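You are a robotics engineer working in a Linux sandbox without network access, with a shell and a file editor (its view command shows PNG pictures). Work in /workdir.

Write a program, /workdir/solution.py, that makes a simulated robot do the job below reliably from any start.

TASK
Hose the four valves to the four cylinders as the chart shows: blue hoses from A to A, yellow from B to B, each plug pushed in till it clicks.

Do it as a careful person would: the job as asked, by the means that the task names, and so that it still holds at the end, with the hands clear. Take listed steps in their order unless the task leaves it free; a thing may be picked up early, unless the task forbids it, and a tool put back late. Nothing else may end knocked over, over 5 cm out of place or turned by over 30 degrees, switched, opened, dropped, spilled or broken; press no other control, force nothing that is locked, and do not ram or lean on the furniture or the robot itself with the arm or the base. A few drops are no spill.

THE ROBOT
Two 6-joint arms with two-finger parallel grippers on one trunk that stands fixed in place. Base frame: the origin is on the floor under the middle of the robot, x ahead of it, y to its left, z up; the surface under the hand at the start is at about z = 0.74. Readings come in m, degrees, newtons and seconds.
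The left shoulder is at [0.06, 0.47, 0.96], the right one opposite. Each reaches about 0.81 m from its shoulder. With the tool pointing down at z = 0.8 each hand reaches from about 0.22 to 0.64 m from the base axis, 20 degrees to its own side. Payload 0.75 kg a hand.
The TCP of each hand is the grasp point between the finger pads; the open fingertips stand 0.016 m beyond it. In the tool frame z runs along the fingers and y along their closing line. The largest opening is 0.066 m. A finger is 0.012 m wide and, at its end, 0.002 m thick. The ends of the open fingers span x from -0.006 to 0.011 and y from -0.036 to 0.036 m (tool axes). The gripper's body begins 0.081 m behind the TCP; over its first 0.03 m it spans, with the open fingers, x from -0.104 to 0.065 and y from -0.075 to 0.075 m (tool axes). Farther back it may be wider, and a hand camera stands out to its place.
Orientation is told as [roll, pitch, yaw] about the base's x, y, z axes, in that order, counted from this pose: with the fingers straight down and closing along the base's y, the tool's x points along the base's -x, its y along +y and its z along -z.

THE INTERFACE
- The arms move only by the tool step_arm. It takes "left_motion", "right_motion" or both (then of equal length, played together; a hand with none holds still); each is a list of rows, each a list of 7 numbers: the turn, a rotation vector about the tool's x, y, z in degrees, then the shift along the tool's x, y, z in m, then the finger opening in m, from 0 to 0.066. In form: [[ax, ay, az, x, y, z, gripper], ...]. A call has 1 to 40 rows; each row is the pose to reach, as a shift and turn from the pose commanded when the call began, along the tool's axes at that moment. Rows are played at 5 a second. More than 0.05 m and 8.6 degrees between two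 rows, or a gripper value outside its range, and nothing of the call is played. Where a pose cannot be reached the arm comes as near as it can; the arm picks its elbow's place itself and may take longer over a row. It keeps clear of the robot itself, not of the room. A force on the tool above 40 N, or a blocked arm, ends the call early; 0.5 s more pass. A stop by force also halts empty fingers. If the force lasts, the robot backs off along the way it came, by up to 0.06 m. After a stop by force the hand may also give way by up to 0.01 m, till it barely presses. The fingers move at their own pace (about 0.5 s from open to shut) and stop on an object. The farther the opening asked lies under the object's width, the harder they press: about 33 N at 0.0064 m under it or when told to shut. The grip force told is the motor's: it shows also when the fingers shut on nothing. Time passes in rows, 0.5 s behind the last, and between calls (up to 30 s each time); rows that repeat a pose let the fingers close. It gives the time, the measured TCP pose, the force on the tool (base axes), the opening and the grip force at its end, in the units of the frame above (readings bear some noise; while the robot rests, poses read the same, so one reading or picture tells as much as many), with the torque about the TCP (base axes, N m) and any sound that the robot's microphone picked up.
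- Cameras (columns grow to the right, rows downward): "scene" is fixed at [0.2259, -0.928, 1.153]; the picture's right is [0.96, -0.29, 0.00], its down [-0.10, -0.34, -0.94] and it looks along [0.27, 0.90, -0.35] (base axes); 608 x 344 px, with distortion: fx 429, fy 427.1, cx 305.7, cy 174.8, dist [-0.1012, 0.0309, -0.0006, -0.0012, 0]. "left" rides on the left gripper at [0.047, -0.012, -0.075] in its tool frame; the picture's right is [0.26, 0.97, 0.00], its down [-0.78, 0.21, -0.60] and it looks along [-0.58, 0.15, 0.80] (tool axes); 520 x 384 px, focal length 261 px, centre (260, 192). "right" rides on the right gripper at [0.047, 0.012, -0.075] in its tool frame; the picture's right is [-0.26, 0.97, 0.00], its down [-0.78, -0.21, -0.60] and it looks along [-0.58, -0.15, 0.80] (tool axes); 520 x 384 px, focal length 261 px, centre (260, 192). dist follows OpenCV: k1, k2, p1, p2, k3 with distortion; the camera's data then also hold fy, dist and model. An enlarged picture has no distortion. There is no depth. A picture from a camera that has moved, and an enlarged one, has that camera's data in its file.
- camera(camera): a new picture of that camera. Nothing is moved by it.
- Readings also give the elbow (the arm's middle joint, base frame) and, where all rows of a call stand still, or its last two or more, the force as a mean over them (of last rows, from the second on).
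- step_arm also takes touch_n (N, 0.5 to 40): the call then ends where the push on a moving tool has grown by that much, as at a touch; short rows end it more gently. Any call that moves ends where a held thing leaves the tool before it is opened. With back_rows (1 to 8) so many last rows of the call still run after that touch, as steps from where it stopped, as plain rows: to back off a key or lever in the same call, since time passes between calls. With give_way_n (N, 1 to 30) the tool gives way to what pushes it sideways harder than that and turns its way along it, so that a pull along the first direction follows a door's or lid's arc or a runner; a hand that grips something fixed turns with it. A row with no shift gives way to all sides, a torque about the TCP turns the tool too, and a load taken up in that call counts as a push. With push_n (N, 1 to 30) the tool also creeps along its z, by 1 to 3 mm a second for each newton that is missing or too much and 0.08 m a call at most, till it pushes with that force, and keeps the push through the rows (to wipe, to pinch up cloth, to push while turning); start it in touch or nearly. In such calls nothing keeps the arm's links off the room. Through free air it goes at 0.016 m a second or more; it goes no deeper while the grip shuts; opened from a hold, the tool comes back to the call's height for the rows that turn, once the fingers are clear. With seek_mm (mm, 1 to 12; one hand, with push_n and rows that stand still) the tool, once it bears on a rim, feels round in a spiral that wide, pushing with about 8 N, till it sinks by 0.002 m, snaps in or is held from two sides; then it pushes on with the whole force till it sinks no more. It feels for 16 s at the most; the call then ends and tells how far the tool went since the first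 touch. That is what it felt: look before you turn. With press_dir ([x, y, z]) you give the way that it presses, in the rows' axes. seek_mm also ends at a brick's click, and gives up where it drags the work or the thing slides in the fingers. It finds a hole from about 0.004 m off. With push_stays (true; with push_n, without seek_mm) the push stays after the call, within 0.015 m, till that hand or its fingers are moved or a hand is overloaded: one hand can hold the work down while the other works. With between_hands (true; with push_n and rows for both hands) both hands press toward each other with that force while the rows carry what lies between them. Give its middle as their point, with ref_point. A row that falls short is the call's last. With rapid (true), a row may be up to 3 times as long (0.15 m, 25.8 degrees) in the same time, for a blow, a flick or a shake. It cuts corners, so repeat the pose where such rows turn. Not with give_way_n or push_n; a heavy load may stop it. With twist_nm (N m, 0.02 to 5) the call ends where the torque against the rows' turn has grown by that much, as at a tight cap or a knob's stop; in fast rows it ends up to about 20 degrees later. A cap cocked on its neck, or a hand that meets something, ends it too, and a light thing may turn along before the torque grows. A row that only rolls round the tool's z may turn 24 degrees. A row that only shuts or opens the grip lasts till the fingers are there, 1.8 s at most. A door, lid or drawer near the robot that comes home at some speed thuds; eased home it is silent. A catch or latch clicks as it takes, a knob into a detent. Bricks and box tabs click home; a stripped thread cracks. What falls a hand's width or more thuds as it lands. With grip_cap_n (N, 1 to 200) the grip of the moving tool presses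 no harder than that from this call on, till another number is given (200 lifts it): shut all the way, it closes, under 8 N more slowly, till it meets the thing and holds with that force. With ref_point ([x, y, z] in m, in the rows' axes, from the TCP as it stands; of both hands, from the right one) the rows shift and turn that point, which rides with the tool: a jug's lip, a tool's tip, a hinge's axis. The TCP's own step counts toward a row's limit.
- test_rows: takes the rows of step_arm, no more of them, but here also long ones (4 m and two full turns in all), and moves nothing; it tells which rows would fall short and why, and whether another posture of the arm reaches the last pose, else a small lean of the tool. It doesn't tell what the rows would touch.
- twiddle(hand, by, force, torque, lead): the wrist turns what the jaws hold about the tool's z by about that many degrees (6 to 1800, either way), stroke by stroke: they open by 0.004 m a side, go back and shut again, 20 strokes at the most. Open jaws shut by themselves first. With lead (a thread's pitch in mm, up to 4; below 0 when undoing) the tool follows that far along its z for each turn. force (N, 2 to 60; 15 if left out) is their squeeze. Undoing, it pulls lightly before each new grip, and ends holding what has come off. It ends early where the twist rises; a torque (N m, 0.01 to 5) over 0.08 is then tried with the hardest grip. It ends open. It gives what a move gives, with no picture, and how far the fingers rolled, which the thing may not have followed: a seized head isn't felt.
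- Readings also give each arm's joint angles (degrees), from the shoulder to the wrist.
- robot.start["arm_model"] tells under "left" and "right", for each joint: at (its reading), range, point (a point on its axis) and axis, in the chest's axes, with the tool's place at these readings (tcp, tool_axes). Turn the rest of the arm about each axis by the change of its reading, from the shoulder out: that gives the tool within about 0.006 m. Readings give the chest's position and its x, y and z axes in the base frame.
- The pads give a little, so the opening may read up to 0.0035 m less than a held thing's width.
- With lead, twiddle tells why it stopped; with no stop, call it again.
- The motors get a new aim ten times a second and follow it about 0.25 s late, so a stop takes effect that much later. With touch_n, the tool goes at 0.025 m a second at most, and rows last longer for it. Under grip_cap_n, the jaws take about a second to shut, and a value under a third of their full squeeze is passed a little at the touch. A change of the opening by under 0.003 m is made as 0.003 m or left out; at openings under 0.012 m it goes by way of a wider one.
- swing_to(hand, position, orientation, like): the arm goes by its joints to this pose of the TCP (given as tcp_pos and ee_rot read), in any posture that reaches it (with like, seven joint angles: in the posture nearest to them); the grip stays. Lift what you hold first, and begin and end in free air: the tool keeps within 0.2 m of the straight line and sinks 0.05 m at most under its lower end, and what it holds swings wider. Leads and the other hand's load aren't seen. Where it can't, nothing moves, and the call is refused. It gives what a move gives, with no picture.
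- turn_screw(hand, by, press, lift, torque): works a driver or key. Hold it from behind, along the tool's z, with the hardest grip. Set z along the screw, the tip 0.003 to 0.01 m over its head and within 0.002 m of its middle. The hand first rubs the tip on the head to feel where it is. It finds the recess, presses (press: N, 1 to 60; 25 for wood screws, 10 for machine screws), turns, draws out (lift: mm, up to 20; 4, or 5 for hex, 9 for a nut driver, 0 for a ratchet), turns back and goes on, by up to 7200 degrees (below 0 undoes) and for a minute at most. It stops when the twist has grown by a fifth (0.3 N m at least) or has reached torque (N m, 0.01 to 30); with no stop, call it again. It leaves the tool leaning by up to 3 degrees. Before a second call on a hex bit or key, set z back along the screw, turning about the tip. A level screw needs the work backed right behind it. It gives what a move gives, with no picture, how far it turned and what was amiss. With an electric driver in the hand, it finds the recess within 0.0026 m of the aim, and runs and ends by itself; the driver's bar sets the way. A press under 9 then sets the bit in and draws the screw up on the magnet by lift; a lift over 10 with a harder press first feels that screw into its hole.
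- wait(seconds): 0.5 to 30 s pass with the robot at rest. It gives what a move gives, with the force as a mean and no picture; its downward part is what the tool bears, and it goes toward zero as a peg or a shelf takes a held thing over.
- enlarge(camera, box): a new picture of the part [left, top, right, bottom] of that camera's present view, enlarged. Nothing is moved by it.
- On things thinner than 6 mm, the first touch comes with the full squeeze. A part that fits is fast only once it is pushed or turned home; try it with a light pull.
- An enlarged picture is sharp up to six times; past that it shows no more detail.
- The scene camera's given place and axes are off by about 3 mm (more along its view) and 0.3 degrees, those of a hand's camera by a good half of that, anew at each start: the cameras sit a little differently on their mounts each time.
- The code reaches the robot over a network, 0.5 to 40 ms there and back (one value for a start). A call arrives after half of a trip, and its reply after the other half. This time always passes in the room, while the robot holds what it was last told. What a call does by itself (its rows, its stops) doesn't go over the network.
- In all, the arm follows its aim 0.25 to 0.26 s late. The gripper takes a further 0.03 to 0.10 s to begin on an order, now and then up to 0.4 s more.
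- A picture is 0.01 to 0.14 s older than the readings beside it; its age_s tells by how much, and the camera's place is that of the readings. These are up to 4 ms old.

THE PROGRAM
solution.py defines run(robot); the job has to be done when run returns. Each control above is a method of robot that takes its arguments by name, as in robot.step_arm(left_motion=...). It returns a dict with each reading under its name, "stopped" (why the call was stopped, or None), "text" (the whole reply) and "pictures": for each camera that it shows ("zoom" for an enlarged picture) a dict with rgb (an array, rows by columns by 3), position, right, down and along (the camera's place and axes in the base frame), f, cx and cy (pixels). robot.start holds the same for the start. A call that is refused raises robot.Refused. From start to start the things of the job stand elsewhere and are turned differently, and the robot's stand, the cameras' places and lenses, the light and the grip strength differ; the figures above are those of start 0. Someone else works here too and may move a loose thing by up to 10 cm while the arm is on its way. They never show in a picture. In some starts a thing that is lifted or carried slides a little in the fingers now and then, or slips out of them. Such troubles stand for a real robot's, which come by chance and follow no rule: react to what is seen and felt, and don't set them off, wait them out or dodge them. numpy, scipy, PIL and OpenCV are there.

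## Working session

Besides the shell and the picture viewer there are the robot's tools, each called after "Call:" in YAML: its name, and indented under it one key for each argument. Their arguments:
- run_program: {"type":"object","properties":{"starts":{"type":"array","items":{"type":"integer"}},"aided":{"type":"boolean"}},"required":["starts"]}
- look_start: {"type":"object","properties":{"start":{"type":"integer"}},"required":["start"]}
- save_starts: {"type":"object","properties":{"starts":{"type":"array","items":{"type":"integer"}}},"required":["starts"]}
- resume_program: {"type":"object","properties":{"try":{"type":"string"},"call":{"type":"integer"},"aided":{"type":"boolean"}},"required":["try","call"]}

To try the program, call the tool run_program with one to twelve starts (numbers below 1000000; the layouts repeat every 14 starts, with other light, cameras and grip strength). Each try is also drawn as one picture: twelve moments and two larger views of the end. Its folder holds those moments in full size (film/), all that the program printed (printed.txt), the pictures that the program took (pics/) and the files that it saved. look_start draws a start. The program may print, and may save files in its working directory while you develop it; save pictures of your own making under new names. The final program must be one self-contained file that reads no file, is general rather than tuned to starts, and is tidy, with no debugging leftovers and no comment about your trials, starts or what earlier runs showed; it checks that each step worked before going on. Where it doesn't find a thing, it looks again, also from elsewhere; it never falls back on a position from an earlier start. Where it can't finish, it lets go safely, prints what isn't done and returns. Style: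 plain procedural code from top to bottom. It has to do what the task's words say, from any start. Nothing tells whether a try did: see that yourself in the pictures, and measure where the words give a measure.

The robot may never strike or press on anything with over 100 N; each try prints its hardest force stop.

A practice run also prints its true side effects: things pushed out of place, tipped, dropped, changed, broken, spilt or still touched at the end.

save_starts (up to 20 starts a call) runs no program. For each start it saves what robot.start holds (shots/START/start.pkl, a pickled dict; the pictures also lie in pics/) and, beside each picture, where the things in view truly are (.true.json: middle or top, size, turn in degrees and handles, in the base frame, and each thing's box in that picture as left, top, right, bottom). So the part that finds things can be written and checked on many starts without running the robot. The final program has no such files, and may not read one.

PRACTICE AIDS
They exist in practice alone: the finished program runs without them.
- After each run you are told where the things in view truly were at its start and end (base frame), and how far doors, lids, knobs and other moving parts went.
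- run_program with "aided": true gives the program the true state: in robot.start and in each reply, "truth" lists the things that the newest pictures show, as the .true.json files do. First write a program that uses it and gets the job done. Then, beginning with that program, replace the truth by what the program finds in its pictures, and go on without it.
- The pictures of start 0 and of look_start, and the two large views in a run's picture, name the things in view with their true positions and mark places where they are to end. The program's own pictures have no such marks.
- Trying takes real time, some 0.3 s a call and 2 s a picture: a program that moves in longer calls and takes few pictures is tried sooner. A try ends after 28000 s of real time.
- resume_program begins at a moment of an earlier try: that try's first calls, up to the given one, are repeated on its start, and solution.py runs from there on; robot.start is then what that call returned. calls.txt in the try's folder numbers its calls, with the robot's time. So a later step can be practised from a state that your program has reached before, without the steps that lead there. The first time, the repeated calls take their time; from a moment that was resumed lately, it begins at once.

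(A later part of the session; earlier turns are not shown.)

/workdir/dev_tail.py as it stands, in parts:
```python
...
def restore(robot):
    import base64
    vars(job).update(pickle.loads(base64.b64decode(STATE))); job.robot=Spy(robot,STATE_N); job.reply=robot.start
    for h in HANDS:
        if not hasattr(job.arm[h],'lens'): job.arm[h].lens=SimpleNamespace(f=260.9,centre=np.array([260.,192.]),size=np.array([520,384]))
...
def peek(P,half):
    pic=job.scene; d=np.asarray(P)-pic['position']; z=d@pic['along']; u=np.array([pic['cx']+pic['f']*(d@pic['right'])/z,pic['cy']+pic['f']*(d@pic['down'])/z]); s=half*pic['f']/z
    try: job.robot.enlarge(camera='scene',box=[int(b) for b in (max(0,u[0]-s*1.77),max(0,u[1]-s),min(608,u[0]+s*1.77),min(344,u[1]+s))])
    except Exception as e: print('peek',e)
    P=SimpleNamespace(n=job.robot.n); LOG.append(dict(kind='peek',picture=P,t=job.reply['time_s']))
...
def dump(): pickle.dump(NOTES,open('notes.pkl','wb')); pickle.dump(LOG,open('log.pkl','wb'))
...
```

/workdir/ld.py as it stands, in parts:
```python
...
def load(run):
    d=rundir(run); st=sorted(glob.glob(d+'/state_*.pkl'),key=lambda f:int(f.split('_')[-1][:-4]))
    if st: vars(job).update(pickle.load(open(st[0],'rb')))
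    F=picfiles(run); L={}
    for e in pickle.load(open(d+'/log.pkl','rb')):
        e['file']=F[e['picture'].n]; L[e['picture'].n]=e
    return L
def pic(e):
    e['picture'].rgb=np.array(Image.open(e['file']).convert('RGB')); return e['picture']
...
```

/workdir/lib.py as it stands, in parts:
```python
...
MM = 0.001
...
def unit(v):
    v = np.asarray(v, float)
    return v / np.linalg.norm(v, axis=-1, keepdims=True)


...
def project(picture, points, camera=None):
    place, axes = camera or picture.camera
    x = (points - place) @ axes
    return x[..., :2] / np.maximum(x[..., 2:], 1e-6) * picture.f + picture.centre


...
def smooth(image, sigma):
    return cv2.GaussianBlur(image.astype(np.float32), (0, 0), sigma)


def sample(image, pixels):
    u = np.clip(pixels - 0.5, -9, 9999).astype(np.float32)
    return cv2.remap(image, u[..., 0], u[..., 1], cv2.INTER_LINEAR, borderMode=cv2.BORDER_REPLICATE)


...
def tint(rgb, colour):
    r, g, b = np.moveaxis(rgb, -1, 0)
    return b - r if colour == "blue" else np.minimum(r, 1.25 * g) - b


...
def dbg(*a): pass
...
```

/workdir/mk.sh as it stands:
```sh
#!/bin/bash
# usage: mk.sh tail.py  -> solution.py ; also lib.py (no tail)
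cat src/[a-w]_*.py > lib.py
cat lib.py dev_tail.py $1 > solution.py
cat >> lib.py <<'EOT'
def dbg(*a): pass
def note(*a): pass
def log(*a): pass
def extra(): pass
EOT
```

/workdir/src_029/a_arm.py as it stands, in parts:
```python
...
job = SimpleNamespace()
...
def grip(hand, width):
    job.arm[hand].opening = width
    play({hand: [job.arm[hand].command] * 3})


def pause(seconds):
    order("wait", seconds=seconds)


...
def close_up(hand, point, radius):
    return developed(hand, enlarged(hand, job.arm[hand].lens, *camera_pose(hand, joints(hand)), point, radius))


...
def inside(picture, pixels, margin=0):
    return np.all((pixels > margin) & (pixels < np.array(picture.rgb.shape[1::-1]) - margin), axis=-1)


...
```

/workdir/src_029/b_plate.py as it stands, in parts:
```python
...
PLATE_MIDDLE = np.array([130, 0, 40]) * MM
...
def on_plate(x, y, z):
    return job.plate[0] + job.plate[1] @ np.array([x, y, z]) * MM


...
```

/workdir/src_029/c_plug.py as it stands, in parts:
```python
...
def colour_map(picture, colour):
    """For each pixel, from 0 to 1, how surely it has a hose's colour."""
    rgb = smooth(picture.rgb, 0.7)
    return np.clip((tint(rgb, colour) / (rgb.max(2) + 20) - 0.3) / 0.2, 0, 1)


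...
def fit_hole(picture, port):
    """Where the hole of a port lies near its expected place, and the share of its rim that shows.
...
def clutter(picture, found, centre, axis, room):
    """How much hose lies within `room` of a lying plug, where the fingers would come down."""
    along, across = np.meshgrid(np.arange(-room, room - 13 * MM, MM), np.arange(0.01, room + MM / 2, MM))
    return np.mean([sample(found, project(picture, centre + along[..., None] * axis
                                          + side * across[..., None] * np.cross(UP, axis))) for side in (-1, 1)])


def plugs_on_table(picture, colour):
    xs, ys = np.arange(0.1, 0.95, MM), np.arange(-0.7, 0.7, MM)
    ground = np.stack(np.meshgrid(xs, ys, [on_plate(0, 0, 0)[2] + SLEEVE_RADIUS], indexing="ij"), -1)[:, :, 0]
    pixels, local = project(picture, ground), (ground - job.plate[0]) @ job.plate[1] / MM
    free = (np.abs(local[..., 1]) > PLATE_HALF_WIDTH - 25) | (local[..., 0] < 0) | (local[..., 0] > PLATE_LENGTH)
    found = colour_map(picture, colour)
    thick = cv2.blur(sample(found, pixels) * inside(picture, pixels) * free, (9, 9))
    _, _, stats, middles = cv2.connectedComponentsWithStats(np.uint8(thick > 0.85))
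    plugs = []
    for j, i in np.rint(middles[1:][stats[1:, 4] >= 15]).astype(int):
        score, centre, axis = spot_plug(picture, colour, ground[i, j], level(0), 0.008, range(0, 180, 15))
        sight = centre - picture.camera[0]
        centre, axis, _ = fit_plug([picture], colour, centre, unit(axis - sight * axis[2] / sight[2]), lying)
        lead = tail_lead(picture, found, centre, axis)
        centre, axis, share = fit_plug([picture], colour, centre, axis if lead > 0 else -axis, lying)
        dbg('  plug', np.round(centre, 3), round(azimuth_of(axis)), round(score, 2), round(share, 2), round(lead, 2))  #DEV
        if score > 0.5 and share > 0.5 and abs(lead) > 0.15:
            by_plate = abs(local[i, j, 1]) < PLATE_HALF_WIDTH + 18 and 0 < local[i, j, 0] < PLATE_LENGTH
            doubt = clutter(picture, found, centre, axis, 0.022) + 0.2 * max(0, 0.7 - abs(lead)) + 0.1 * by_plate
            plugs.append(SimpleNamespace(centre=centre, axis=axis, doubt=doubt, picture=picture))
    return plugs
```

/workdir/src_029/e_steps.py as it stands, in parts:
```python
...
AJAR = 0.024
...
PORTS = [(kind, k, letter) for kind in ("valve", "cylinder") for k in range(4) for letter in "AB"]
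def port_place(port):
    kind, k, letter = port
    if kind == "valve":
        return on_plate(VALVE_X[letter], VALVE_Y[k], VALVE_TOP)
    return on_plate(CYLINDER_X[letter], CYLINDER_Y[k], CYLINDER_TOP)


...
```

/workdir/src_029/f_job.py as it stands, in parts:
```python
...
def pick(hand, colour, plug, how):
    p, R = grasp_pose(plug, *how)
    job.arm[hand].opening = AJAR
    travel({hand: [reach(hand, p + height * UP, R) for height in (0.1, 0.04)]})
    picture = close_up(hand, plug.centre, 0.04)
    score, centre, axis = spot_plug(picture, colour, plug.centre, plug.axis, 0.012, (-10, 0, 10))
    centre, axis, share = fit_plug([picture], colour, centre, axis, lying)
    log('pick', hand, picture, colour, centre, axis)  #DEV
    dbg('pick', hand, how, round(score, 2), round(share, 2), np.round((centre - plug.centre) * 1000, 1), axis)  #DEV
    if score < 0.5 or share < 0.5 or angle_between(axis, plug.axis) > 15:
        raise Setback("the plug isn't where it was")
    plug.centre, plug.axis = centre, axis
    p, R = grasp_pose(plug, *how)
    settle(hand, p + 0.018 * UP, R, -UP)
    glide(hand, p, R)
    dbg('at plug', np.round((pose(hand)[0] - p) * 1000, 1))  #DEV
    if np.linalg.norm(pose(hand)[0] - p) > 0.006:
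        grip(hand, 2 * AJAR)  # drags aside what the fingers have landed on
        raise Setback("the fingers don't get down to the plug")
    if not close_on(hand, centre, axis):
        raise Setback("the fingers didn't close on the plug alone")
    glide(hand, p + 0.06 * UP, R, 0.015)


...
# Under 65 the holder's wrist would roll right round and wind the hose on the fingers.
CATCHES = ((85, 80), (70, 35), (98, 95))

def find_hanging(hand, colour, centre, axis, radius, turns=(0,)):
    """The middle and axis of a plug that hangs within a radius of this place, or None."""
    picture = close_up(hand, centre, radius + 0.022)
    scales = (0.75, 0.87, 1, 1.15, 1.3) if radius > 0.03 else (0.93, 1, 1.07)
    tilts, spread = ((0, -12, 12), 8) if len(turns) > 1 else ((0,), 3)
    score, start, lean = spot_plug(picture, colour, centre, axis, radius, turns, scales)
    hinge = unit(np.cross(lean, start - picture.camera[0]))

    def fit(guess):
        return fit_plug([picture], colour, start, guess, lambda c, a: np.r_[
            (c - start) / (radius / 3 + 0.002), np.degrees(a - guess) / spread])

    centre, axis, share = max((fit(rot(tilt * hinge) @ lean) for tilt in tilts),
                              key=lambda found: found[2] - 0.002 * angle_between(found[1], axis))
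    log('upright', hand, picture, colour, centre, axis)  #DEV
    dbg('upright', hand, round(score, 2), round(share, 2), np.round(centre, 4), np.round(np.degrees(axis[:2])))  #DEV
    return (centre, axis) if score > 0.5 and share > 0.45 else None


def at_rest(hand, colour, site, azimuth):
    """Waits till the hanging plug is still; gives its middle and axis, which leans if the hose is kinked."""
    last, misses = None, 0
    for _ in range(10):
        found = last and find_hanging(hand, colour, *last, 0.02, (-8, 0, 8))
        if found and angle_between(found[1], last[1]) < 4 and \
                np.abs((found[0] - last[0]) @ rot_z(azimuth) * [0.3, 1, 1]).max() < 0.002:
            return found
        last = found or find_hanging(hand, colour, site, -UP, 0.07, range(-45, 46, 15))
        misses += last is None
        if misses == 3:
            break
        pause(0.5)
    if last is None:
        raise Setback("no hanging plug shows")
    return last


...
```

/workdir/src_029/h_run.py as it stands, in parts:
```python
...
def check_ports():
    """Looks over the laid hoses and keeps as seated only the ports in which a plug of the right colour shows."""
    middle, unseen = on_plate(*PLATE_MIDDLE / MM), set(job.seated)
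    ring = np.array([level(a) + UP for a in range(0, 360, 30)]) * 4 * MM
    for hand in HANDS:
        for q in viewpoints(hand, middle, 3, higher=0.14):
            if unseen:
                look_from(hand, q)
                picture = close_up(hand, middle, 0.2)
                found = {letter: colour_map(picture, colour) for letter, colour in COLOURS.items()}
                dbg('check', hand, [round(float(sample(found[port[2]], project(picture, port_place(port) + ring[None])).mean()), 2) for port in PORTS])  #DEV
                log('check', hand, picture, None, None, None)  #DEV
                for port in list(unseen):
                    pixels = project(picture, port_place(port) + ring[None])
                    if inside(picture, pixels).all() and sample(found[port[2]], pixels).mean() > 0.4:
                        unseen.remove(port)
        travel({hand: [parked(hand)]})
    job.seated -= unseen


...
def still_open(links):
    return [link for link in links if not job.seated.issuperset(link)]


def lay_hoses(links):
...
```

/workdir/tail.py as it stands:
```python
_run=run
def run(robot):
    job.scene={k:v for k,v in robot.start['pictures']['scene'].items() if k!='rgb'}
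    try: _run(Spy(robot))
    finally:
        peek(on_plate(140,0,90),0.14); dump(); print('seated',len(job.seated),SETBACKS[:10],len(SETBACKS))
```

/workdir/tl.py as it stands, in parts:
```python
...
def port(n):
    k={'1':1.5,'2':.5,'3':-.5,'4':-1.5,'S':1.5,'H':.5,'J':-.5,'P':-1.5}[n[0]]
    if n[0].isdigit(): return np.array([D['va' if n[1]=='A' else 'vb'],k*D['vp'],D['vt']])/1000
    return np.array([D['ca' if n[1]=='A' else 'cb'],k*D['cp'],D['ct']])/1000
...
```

View /workdir/m.png

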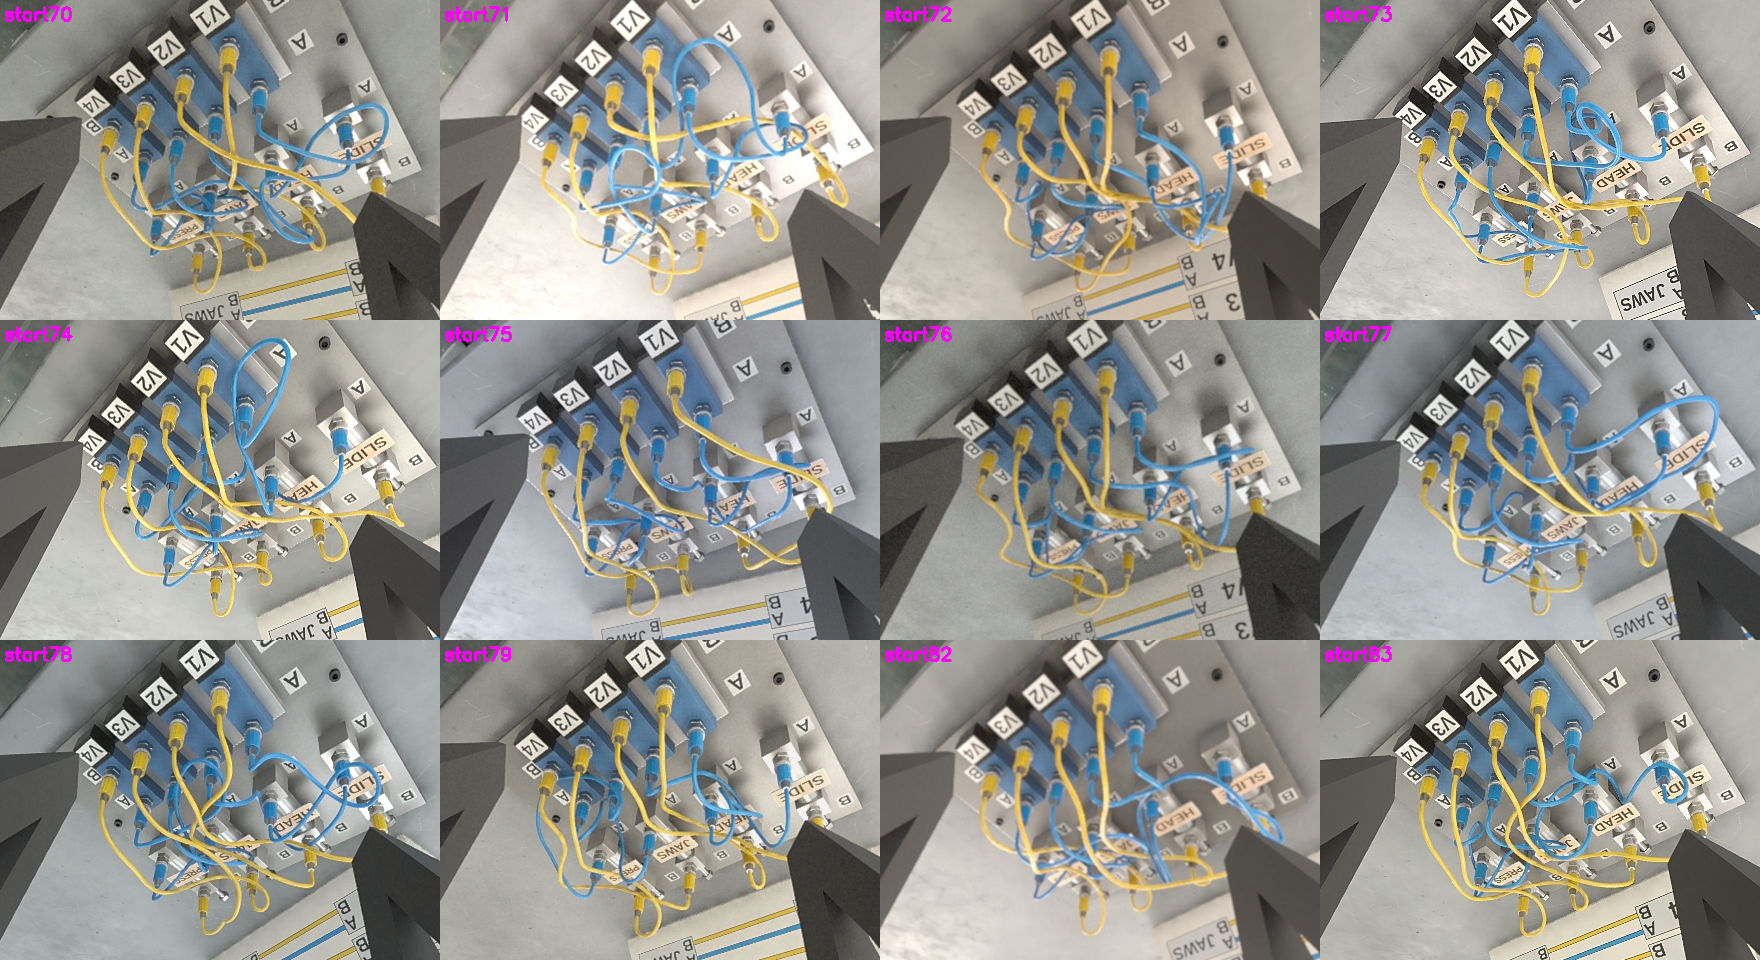

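```bash
cd /workdir && awk '$1>=108 && $1<=186' runs/029_start76/dev.log | grep -v "  plug" | cut -c1-150; echo; awk '$1>=54 && $1<=125' runs/029_start82/dev.log | grep -v "  plug\|upright" | cut -c1-150
```

```text
111 179.5 pick left (1, 48, 0, 0) 0.87 0.73 [-0.6 -0.6 -1.1] [-0.312  -0.95   -0.0136]
113 182.7 at plug [ 0.5 -0.3  0.8]
114 184.1 closed left 0.0113 ('slant 47', array([ 0.7,  0. , -0.2]))
118 196.1 held left 0.94 [-0.5 -0.3  0.6] [ 0.3  0.4 -0.3] 0.0113
119 196.1 upright right 0.81 0.8 [0.4163 0.0073 1.0009] [  2. -10.]
121 197.5 upright right -0.0 0.0 [0.4195 0.0176 1.0005] [  2. -10.]
122 197.5 upright right 0.76 0.95 [0.4582 0.0412 1.0034] [ 9. -6.]
124 198.9 upright right -0.0 0.0 [0.4518 0.0293 1.0056] [ 9. -6.]
125 198.9 upright right 0.75 0.95 [0.3821 0.1039 1.005 ] [-5.  4.]
127 200.3 upright right 0.87 0.8 [0.3736 0.0667 1.0013] [-7. -1.]
129 201.5 upright right 0.77 0.77 [0.3823 0.0487 1.0004] [-5. -4.]
131 202.7 upright right 0.52 0.78 [0.4004 0.0307 0.9998] [-1. -6.]
133 203.9 upright right 0.61 0.8 [0.4201 0.0233 1.0007] [ 2. -8.]
135 205.1 upright right 0.8 0.82 [0.4363 0.0278 1.0017] [ 5. -8.]
137 206.3 upright right 0.83 0.85 [0.4444 0.0405 1.0023] [ 6. -6.]
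139 207.5 upright right 0.83 0.85 [0.4438 0.0567 1.0019] [ 5. -6.]
140 208.7 hangs [34.  7.  2.] [-5. -6.]
142 211.4 upright right -0.0 0.0 [0.4456 0.0649 0.999 ] [ 5. -6.]
142 211.4 SETBACK the plug keeps out of the fingers
145 212.5 held left 0.94 [-0.4 -0.   0.6] [ 0.1 -0.  -0.1] 0.0113
151 224.9 held left 0.85 [ 0.4  0.2 -0.2] [-1.2 -0.   1.3] 0.0113
152 224.9 upright right 0.89 0.95 [0.4115 0.0532 1.0013] [ 2. -1.]
154 226.2 upright right 0.89 0.97 [0.4113 0.053  1.0013] [ 2. -2.]
154 226.2 hangs [1. 3. 1.] [ 1. -3.]
156 228.8 upright right 0.9 0.95 [0.4115 0.053  1.0018] [ 2. -2.]
156 228.8   off [30.8 -1.1  0.3]
158 230.4 upright right 0.69 0.96 [0.4249 0.0588 0.9997] [-1. -3.]
158 230.4   off [15.  -4.2 -2. ]
160 231.6 upright right 0.66 0.96 [0.4403 0.0645 0.9996] [-1. -3.]
160 231.6   off [15.5 -4.2 -1.1]
162 233.1 upright right 0.66 0.95 [0.4559 0.068  1.0015] [-1. -3.]
162 233.1   off [15.5 -6.8  0.8]
164 234.5 upright right 0.59 0.92 [0.4692 0.0705 1.0043] [-2. -2.]
164 234.5   off [12.8 -7.3  2. ]
166 235.7 upright right 0.64 0.86 [0.4823 0.0722 1.0078] [-2. -1.]
166 235.7   off [12.9 -7.1  2. ]
167 237.0 SETBACK the plug keeps out of the fingers
170 238.1 held left 0.89 [-0.1  0.3 -0.1] [-0.1  0.1  0.1] 0.0113
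176 250.7 held left 0.93 [-0.2 -0.9 -0.2] [ 1.1 -0.1 -1.1] 0.0113
177 250.7 upright right 0.94 0.96 [0.4206 0.033  0.9897] [ 0. -7.]
179 252.0 upright right 0.88 0.92 [0.4199 0.0423 0.9898] [ 0. -3.]
181 253.2 upright right 0.94 0.91 [0.4196 0.0439 0.9898] [ 0. -3.]
181 253.2 hangs [ 10.  -6. -10.] [-3. -0.]
183 255.6 upright right 0.94 0.95 [0.4194 0.0451 0.9899] [ 0. -3.]
183 255.6   off [31.7  0.7 -2.4]
185 257.2 upright right 0.93 0.84 [0.4192 0.0455 0.99  ] [ 1. -3.]
185 257.2   off [ 0.  -1.7  0.4]
186 258.6 closed right 0.0109 ('slant 48', array([ 2. ,  0. , -0.4]))

56 85.4 pick left (1, 48, -10, -8) 0.86 0.82 [-1.5 -0.8 -1.2] [ 0.5178 -0.8553 -0.0166]
58 88.5 at plug [ 1.3 -1.   2.7]
59 90.1 closed left 0.011 ('slant 48', array([-2.2,  0. , -1.5]))
63 102.1 held left 0.91 [ 0.3 -1.1  0.8] [-0.3  1.4  0.3] 0.011
68 104.5 hangs [ 2. 10.  1.] [-0. -2.]
70 107.2   off [29.8  0.1 -1. ]
72 108.8   off [ 5.5 -1.1 -1.2]
74 109.8   off [-3.   1.8  0.8]
76 110.8   off [ 0.5  0.1 -3.1]
78 111.8   off [-3.1  2.5  3.6]
80 112.8   off [ 2.6  1.  -1.6]
81 113.8 SETBACK the plug keeps out of the fingers
87 120.5 held left 0.84 [0.4 0.5 0. ] [-0.  -0.5  0. ] 0.0107
90 127.2 held left 0.81 [-0.5  0.1  0. ] [-1.   0.1  1.1] 0.0107
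93 129.1 hangs [-0.  7. -0.] [ 1. -3.]
95 131.6   off [29.8 -0.5 -0.8]
97 133.2   off [15.2  0.2 -2.8]
99 134.4   off [16.1 -0.2 -0.7]
101 135.9   off [17.9 -2.1  1.4]
103 137.3   off [16.1 -3.1  2.8]
105 138.7   off [15.1 -1.8  4.6]
106 139.9 SETBACK the plug keeps out of the fingers
112 147.0 held left 0.81 [ 0.1 -0.5 -0.1] [-0.3 -0.1  0.3] 0.0107
115 153.5 held left 0.87 [ 0.1  0.1 -0.1] [ 1.2 -0.4 -1.3] 0.0107
120 156.0 hangs [  7.   5. -14.] [-1. -1.]
122 158.4   off [29.8  0.6 -1.5]
124 160.0   off [-0.7  0.1  0.2]
125 161.4 closed right 0.0113 ('slant 48', array([ 2.7,  0. , -0.1]))
```

```bash
cd /workdir && python3 ld.py 5 0.6 029_start76:119,129,156,158,162 029_start82:70,72,74,76,78,95,97,101,105,124 && grep -c "hangs" runs/029*/dev.log | tr '\n' ' '
```

```text
runs/029_start70/dev.log:8 runs/029_start71/dev.log:8 runs/029_start72/dev.log:8 runs/029_start73/dev.log:8 runs/029_start74/dev.log:8 runs/029_start75/dev.log:8 runs/029_start76/dev.log:10 runs/029_start77/dev.log:8 runs/029_start78/dev.log:8 runs/029_start79/dev.log:8 runs/029_start82/dev.log:12 runs/029_start83/dev.log:8 
```

View /workdir/m.png

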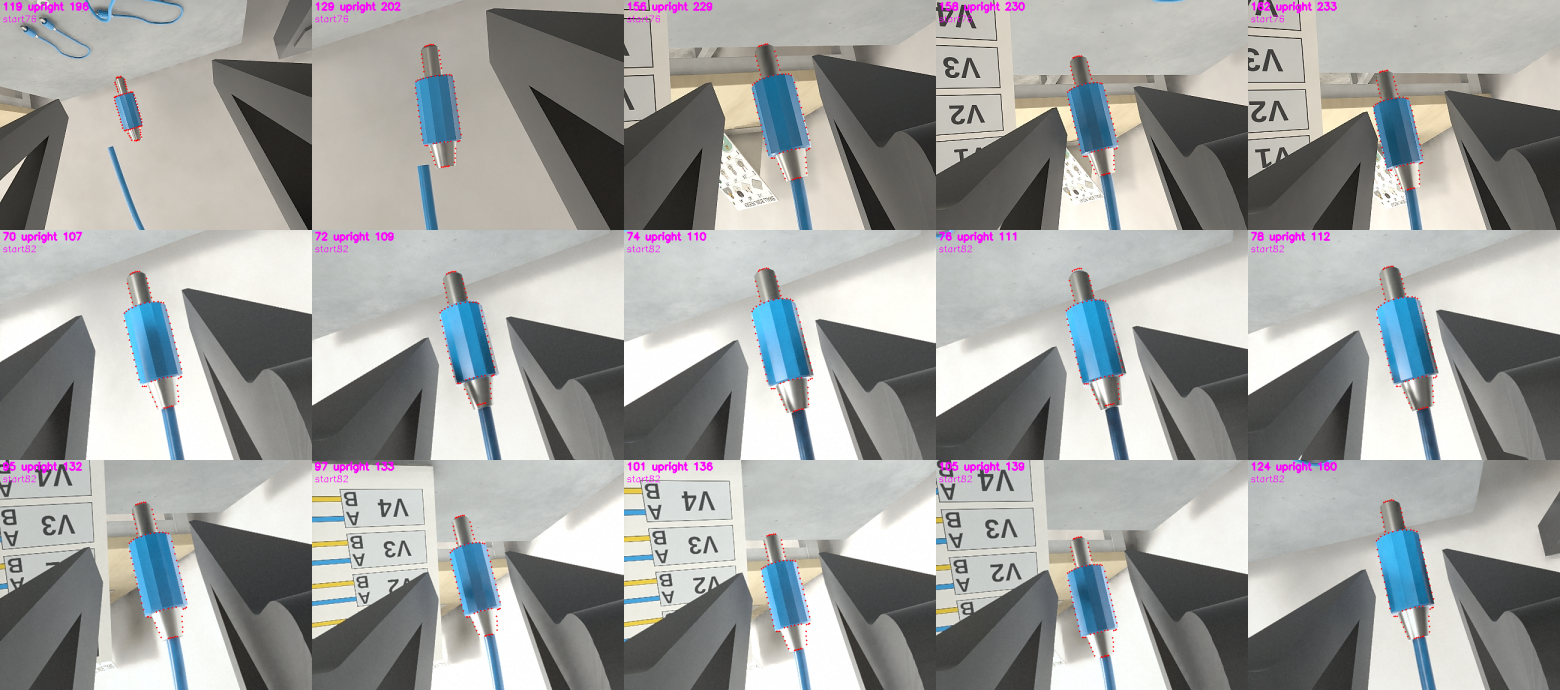

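```bash
cd /workdir && awk '$1>=426 && $1<=462' runs/029_start71/dev.log | cut -c1-120; awk '$1>=216 && $1<=236' runs/029_start73/dev.log | cut -c1-120;  awk '$1>=446 && $1<=487' runs/029_start75/dev.log | cut -c1-120; python3 ld.py 4 0.75 029_start71:430,438,446 029_start73:219 029_start75:449,460 029_start76:550,562
```

```text
426 688.1 HOSE (('left', ('cylinder', 2, 'B'), 48), ('right', ('valve', 3, 'B'), 48))
428 692.4   plug [ 0.551 -0.28   0.747] 71 0.68 0.93 -0.94
428 692.4   plug [ 0.593 -0.294  0.747] 71 0.69 0.91 -0.86
430 695.4 pick right (1, 48, 0, 0) 0.42 0.72 [ 0.7  1.3 -1.1] [ 0.321   0.947  -0.0106]
430 695.4 SETBACK the plug isn't where it was
436 709.1   plug [ 0.551 -0.28   0.747] 71 0.67 0.92 -0.98
436 709.1   plug [ 0.593 -0.294  0.747] 71 0.7 0.86 -0.91
438 712.4 pick right (1, 48, 0, 0) 0.44 0.7 [ 1.1  1.3 -1. ] [ 0.3247  0.9458 -0.0067]
438 712.4 SETBACK the plug isn't where it was
444 726.3   plug [ 0.551 -0.28   0.747] 71 0.67 0.96 -0.96
444 726.3   plug [ 0.593 -0.294  0.747] 71 0.7 0.92 -0.85
446 729.6 pick right (1, 90, 0, 0) 0.59 0.81 [ 0.5  1.8 -1.4] [ 0.3364  0.9417 -0.0127]
448 732.5 at plug [2.  1.9 1.6]
449 733.9 closed right 0.0116 ('slant 89', array([-0.1,  0. , -2.6]))
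450 735.4 lay out [ 0.4924 -0.2808  0.754 ] 100.34367284317906
456 743.8   plug [ 0.493 -0.282  0.747] 97 0.77 0.76 -0.45
456 743.8   plug [ 0.593 -0.294  0.747] 70 0.69 0.89 -1.0
458 746.8 pick right (1, 48, 0, 0) 0.54 0.84 [ 0.3  0.8 -1. ] [-0.165   0.9861 -0.0193]
460 749.9 at plug [0.7 0.6 0.6]
461 751.2 closed right 0.0116 ('slant 47', array([ 0.9,  0. , -0.5]))
217 354.6   plug [0.323 0.165 0.747] -119 0.56 0.82 0.78
219 358.5 pick left (1, 48, 0, 0) 0.75 0.77 [-2.6  0.1 -1. ] [-0.4688 -0.883  -0.0224]
221 361.6 at plug [ 7.  -3.9  8.5]
222 363.4 SETBACK the fingers don't get down to the plug
228 375.5   plug [0.325 0.152 0.747] 135 0.61 0.42 0.0
230 377.8   plug [0.322 0.151 0.747] 114 0.58 0.28 0.0
232 381.0   plug [0.326 0.149 0.747] -130 0.68 0.85 1.0
234 383.9 pick left (1, 48, 0, 0) 0.78 0.82 [-0.9 -1.9 -1.2] [-0.6512 -0.7587 -0.0186]
236 387.0 at plug [ 2.5 -1.7  2.8]
446 714.4   plug [ 0.446 -0.225  0.747] -160 0.42 0.47 0.8
446 714.4   plug [ 0.459 -0.196  0.747] 54 0.74 0.88 -1.0
446 714.4   plug [ 0.475 -0.217  0.747] 25 0.81 0.97 -1.0
449 725.7 pick right (1, 48, -10, -8) 0.71 0.82 [ 0.1 -0.4  0.5] [0.9268 0.3709 0.0589]
451 728.9 at plug [ 4.8 -2.3  4.9]
452 730.6 SETBACK the fingers don't get down to the plug
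458 745.6   plug [ 0.431 -0.24   0.747] 21 0.39 0.44 -0.46
458 745.6   plug [ 0.447 -0.225  0.747] -165 0.4 0.49 0.98
458 745.6   plug [ 0.462 -0.192  0.747] 54 0.71 0.88 -1.0
458 745.6   plug [ 0.476 -0.218  0.747] 22 0.81 0.99 -1.0
460 749.3 pick right (1, 48, 0, 8) 0.88 0.66 [-0.6  1.  -0.7] [ 0.5813  0.8134 -0.0212]
462 752.5 at plug [1.1 3.1 5. ]
463 754.2 SETBACK the fingers don't get down to the plug
469 769.0   plug [ 0.425 -0.24   0.747] -125 0.37 0.37 0.07
469 769.0   plug [ 0.436 -0.238  0.747] 51 0.32 0.34 -0.88
469 769.0   plug [ 0.461 -0.192  0.747] 59 0.73 0.85 -0.98
469 769.0   plug [ 0.482 -0.221  0.747] 19 0.83 0.99 -1.0
471 773.0 pick right (1, 90, 0, 0) 0.86 0.82 [-0.3  1.  -1.5] [ 0.5194  0.8545 -0.013 ]
473 776.1 at plug [ 0.4 -0.3  1.3]
474 777.5 closed right 0.0116 ('slant 89', array([0.3, 0. , 0. ]))
475 779.0 lay out [ 0.5494 -0.2236  0.7538] 58.70716538978568
481 789.1   plug [ 0.494 -0.206  0.747] 63 0.75 0.85 -0.99
481 789.1   plug [ 0.55  -0.222  0.747] 59 0.7 0.89 -0.99
483 792.4 pick right (1, 48, 0, 0) 0.86 0.72 [-0.5  1.1 -0.8] [ 0.463   0.8863 -0.0094]
485 795.5 at plug [-0.1 -0.3  1.1]
486 796.9 closed right 0.0116 ('slant 48', array([0.5, 0. , 0.3]))
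```

View /workdir/m.png

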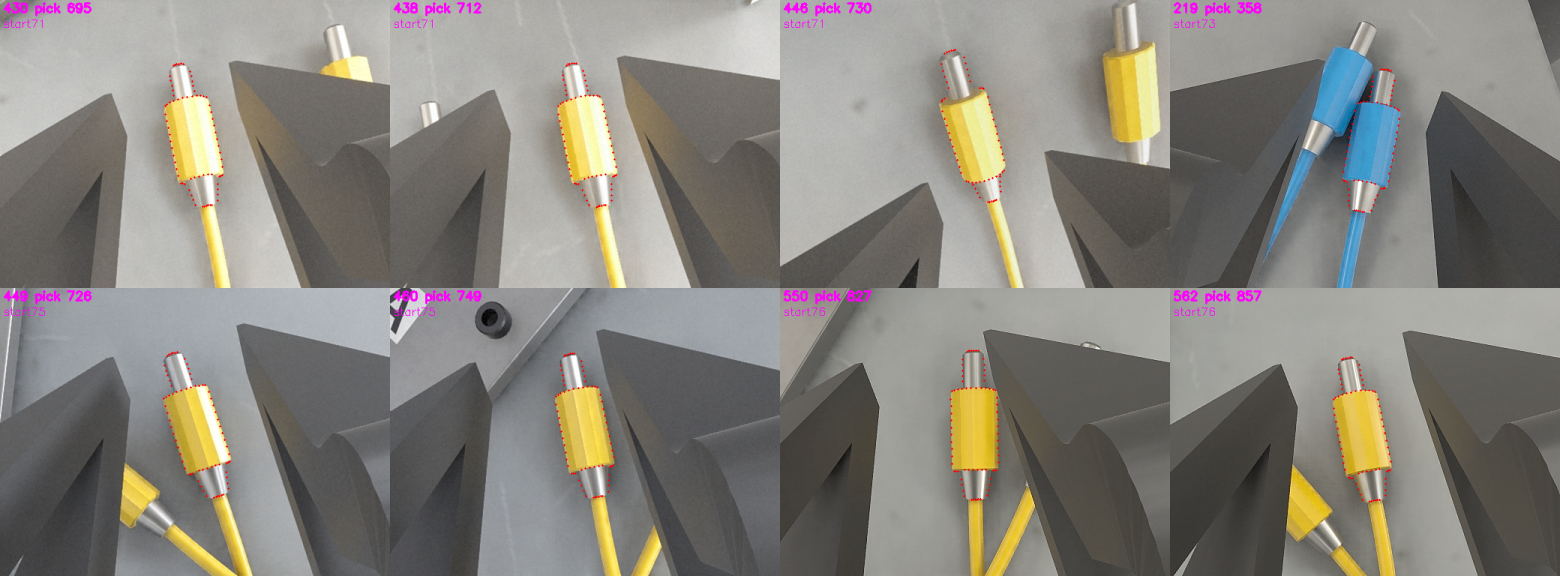

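```bash
cd /workdir && cat > /tmp/e1.py <<'E'
import sys; sys.path.insert(0,'/workdir')
import os; os.chdir('/workdir')
from ld import *
out=[]
for d in sorted(glob.glob('runs/029_*')+glob.glob('runs/022_*')+glob.glob('runs/021_*')):
    L=load(d)
    for e in L.values():
        if e['kind'] in('pick','upright','held') and (e['kind']=='pick' or e['picture'].n%4==0):
            P=pic(e); rgb=smooth(P.rgb,0.7); c,a=e['c'],e['a']
            ac=unit(np.cross(a,c-P.camera[0])); s,t=np.meshgrid(np.arange(-8,9,2)*MM,np.arange(-5,5.1,1)*MM)
            px=sample(rgb,project(P,c+s[...,None]*a+t[...,None]*ac)).reshape(-1,3)
            out.append((d[5:],e['picture'].n,e['kind'],e['colour'],px,rgb[::12,::12].reshape(-1,3))); del P.rgb
pickle.dump(out,open('/tmp/cols.pkl','wb'))
E
python3 /tmp/e1.py; cat > /tmp/e2.py <<'E'
import sys; sys.path.insert(0,'/workdir')
from lib import *; import pickle
out=pickle.load(open('/tmp/cols.pkl','rb'))
def old(rgb,c): return np.clip((tint(rgb,c)/(rgb.max(-1)+20)-0.3)/0.2,0,1)
def new(rgb,c):
    glare=np.clip((rgb[...,1]-215)/35,0,1)
    return np.clip((tint(rgb,c)/(rgb.max(-1)+20)*(1+glare)-0.3)/0.2,0,1)
for kind in ('pick','upright'):
  for col in('blue','yellow'):
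    R=[(old(o[4],col).mean(),new(o[4],col).mean(),old(o[5],col).mean(),new(o[5],col).mean(),o[0],o[1],np.median(o[4],0).round()) for o in out if o[2]==kind and o[3]==col]
    R=[r for r in R if r[1]>0.1]
    print(kind,col,len(R),'bg rise max',np.round(max(r[3]-r[2] for r in R),3))
    for r in sorted(R,key=lambda r:r[0])[:5]: print('   ',np.round(r[:4],2),*r[4:])
E
python3 /tmp/e2.py
```

```text
pick blue 130 bg rise max 0.001
    [0.71 0.71 0.04 0.04] 021_start53 89 [ 30. 102. 157.]
    [0.81 0.82 0.05 0.05] 022_start61 194 [ 44. 139. 198.]
    [0.84 0.85 0.05 0.05] 021_start47 229 [ 46. 138. 210.]
    [0.86 0.86 0.05 0.05] 021_start42 142 [ 34. 106. 154.]
    [0.87 0.87 0.05 0.05] 022_start47 187 [ 36. 115. 177.]
pick yellow 146 bg rise max 0.02
    [0.45 0.71 0.03 0.04] 029_start71 430 [251. 251. 155.]
    [0.47 0.47 0.1  0.1 ] 029_start76 542 [102. 101.  71.]
    [0.49 0.74 0.03 0.04] 029_start71 438 [249. 249. 149.]
    [0.54 0.99 0.03 0.04] 029_start71 371 [245. 245. 141.]
    [0.59 1.   0.03 0.04] 029_start71 268 [253. 253. 138.]
upright blue 208 bg rise max 0.001
    [0.78 0.78 0.03 0.03] 029_start71 120 [ 66. 157. 212.]
    [0.81 0.81 0.02 0.02] 021_start51 44 [ 79. 165. 219.]
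    [0.83 0.83 0.03 0.03] 029_start76 164 [22. 61. 90.]
    [0.86 0.86 0.03 0.03] 021_start49 48 [ 41. 105. 147.]
    [0.89 0.89 0.01 0.01] 021_start49 44 [ 40.  99. 141.]
upright yellow 165 bg rise max 0.002
    [0.95 0.95 0.05 0.05] 029_start82 432 [142. 110.  40.]
    [0.97 0.97 0.05 0.05] 029_start82 428 [136. 107.  35.]
    [0.98 0.98 0.05 0.05] 022_start47 312 [157. 132.  31.]
    [0.98 0.98 0.05 0.05] 029_start75 288 [107.  86.  30.]
    [0.99 0.99 0.05 0.05] 021_start53 388 [171. 144.  30.]
```

```bash
cd /workdir && cat > ed.py <<'E'
def sub(f,a,b):
    f='/workdir/src/'+f; s=open(f).read(); assert s.count(a)==1,(f,s.count(a),a); open(f,'w').write(s.replace(a,b))
E
python3 - <<'E'
from ed import sub
sub('c_plug.py','''    return np.clip((tint(rgb, colour) / (rgb.max(2) + 20) - 0.3) / 0.2, 0, 1)''',
'''    washed_out = np.clip((rgb[..., 1] - 215) / 35, 0, 1)
    return np.clip((tint(rgb, colour) / (rgb.max(2) + 20) * (1 + washed_out) - 0.3) / 0.2, 0, 1)''')
sub('c_plug.py','''            doubt = clutter(picture, found, centre, axis, 0.022) + 0.2 * max(0, 0.7 - abs(lead)) + 0.1 * by_plate
''','''            doubt = (clutter(picture, found, centre, axis, 0.022) + 0.1 * by_plate
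                     + 0.2 * max(0, 0.7 - abs(lead)) + max(0, 0.72 - share))
''')
sub('f_job.py','if score < 0.5 or share < 0.5 or angle','if score < 0.35 or share < 0.5 or angle')
sub('f_job.py','if score > 0.5 and share > 0.45 else None','if score > 0.4 and share > 0.45 else None')
sub('f_job.py','CATCHES = ((85, 80), (70, 35), (98, 95))','CATCHES = ((85, 80), (98, 95), (70, 35))')
sub('f_job.py','''    for _ in range(10):
        found = last and''','''    for look in range(14):
        found = last and''')
sub('f_job.py','''            break
        pause(0.5)''','''            break
        pause(0.5 if look < 5 else 2)''')
sub('h_run.py','''    """Looks over the laid hoses and keeps as seated only the ports in which a plug of the right colour shows."""
    middle, unseen = on_plate(*PLATE_MIDDLE / MM), set(job.seated)
''','''    """Looks over the laid hoses; a port in which no plug shows, but the open hole, is seated no longer."""
    middle, unseen, empty = on_plate(*PLATE_MIDDLE / MM), set(job.seated), set()
''')
sub('h_run.py','''                    pixels = project(picture, port_place(port) + ring[None])
                    if inside(picture, pixels).all() and sample(found[port[2]], pixels).mean() > 0.4:
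                        unseen.remove(port)
''','''                    place = port_place(port)
                    if sample(found[port[2]], project(picture, place + ring[None])).mean() > 0.4:
                        unseen.remove(port)
                    elif fit_hole(close_up(hand, place, 0.02), place)[1] > 0.7:
                        empty.add(port)
                        dbg('EMPTY', port)  #DEV
''')
sub('h_run.py','job.seated -= unseen\n','job.seated -= unseen & empty\n')
E
cat > tail_x.py <<'E'
def run(robot):
    restore(robot); job.seated=set(PORTS)
    check_ports(); print(sorted(job.seated)); dump()
E
ls runs/029_start70/state*; cat res.sh
```

```text
runs/029_start70/state_103.pkl
runs/029_start70/state_154.pkl
runs/029_start70/state_203.pkl
runs/029_start70/state_262.pkl
runs/029_start70/state_317.pkl
runs/029_start70/state_369.pkl
runs/029_start70/state_420.pkl
runs/029_start70/state_52.pkl
#!/bin/bash
# usage: res.sh tail.py RUN CALL  -> solution.py with the state of runs/RUN/state_CALL.pkl embedded
./mk.sh $1
echo "STATE_N=$3" >> solution.py
echo "STATE='$(base64 -w0 runs/$2/state_$3.pkl)'" >> solution.py
```

```bash
cd /workdir && grep HOSE runs/029_start70/dev.log | cut -c1-110; cat > tail_x.py <<'E'
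LINKS=[(('valve',v,l),('cylinder',c,l)) for v,c in enumerate((1,0,3,2)) for l in 'AB']
_plug_in=plug_in
DROPPED=[]
def plug_in(hand,port,mate,slant):
    if mate in job.seated and not DROPPED:
        DROPPED.append(1); dbg('DROP'); grip(hand,AJAR); job.arm[hand].opening=0
    return _plug_in(hand,port,mate,slant)
def run(robot):
    restore(robot); job.seated=set(PORTS)
    try:
        check_ports(); print('open',still_open(LINKS))
        lay_hoses(LINKS)
    except Setback as t: print(t)
    finally:
        peek(on_plate(140,0,90),0.14); dump(); print('seated',len(job.seated),SETBACKS[:10],len(SETBACKS))
E
./res.sh tail_x.py 029_start70 420
```

```text
52 79.3 HOSE (('left', ('cylinder', 1, 'A'), 48), ('right', ('valve', 0, 'A'), 48))
103 164.1 HOSE (('left', ('valve', 3, 'A'), 48), ('right', ('cylinder', 2, 'A'), 48))
154 247.4 HOSE (('left', ('valve', 2, 'A'), 48), ('right', ('cylinder', 3, 'A'), 48))
203 327.8 HOSE (('left', ('cylinder', 0, 'A'), 48), ('right', ('valve', 1, 'A'), 48))
262 419.4 HOSE (('left', ('valve', 3, 'B'), 48), ('right', ('cylinder', 2, 'B'), 48))
317 513.5 HOSE (('left', ('valve', 0, 'B'), 48), ('right', ('cylinder', 1, 'B'), 48))
369 598.9 HOSE (('left', ('valve', 2, 'B'), 48), ('right', ('cylinder', 3, 'B'), 48))
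420 681.3 HOSE (('left', ('cylinder', 0, 'B'), 48), ('right', ('valve', 1, 'B'), 48))
```

Call:
resume_program:
  try: "029_start70"
  call: 420

```text
start 70: the program ran to its end; ended at 1104 s after 275 calls; force stops 1, the hardest at 40 N; side effects: none; picture: runs/030_start70/film.png
truly, at the start (base frame, m): blue air hose middle [0.386, 0.311, 0.743]; blue hose plug middle [0.362, 0.211, 0.746], turned 5.0 degrees; blue hose plug middle [0.406, 0.211, 0.746], turned 13.0 degrees; blue air hose middle [0.473, 0.282, 0.743]; blue hose plug middle [0.441, 0.186, 0.746], turned 0.0 degrees; blue hose plug middle [0.484, 0.181, 0.746], turned 8.0 degrees; blue air hose middle [0.578, 0.277, 0.744]; blue hose plug middle [0.536, 0.183, 0.746], turned 169.0 degrees; blue hose plug middle [0.577, 0.176, 0.746], turned 167.0 degrees; blue air hose middle [0.631, 0.24, 0.744]; blue hose plug middle [0.62, 0.135, 0.746], turned 4.0 degrees; blue hose plug middle [0.66, 0.147, 0.746], turned 0.0 degrees; yellow air hose middle [0.381, -0.386, 0.743]; yellow hose plug middle [0.357, -0.287, 0.746], turned 5.0 degrees; yellow hose plug middle [0.401, -0.286, 0.746], turned 178.0 degrees; yellow air hose middle [0.477, -0.366, 0.743]
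truly, at the end (base frame, m): blue air hose middle [0.494, 0.052, 0.841]; blue hose plug middle [0.448, 0.022, 0.805], turned 48.0 degrees; blue hose plug middle [0.521, -0.01, 0.806], turned 127.0 degrees; blue air hose middle [0.503, -0.093, 0.815]; blue hose plug middle [0.448, -0.122, 0.805], turned 119.0 degrees; blue hose plug middle [0.522, -0.09, 0.806], turned 88.0 degrees; blue air hose middle [0.514, -0.097, 0.825]; blue hose plug middle [0.448, -0.074, 0.805], turned 134.0 degrees; blue hose plug middle [0.522, -0.17, 0.806], turned 82.0 degrees; blue air hose middle [0.502, 0.014, 0.865]; blue hose plug middle [0.448, -0.026, 0.805], turned 38.0 degrees; blue hose plug middle [0.522, 0.07, 0.806], turned 135.0 degrees; yellow air hose middle [0.518, -0.115, 0.84]; yellow hose plug middle [0.6, -0.09, 0.806], turned 78.0 degrees; yellow hose plug middle [0.402, -0.122, 0.805], turned 120.0 degrees; yellow air hose middle [0.512, -0.008, 0.834]
open [(('valve', 1, 'B'), ('cylinder', 0, 'B'))]
seated 16 [(785, 'the plug is gone'), (806, ' the arm was blocked; the co'), (830, ' the arm was blocked; the co'), (854, ' the arm was blocked; the co'), (877, ' the arm was blocked; the co'), (901, ' the arm was blocked; the co'), (925, ' the arm was blocked; the co'), (949, ' the arm was blocked; the co'), (973, ' the arm was blocked; the co'), (1043, ' the force on the tool passe')] 10
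```

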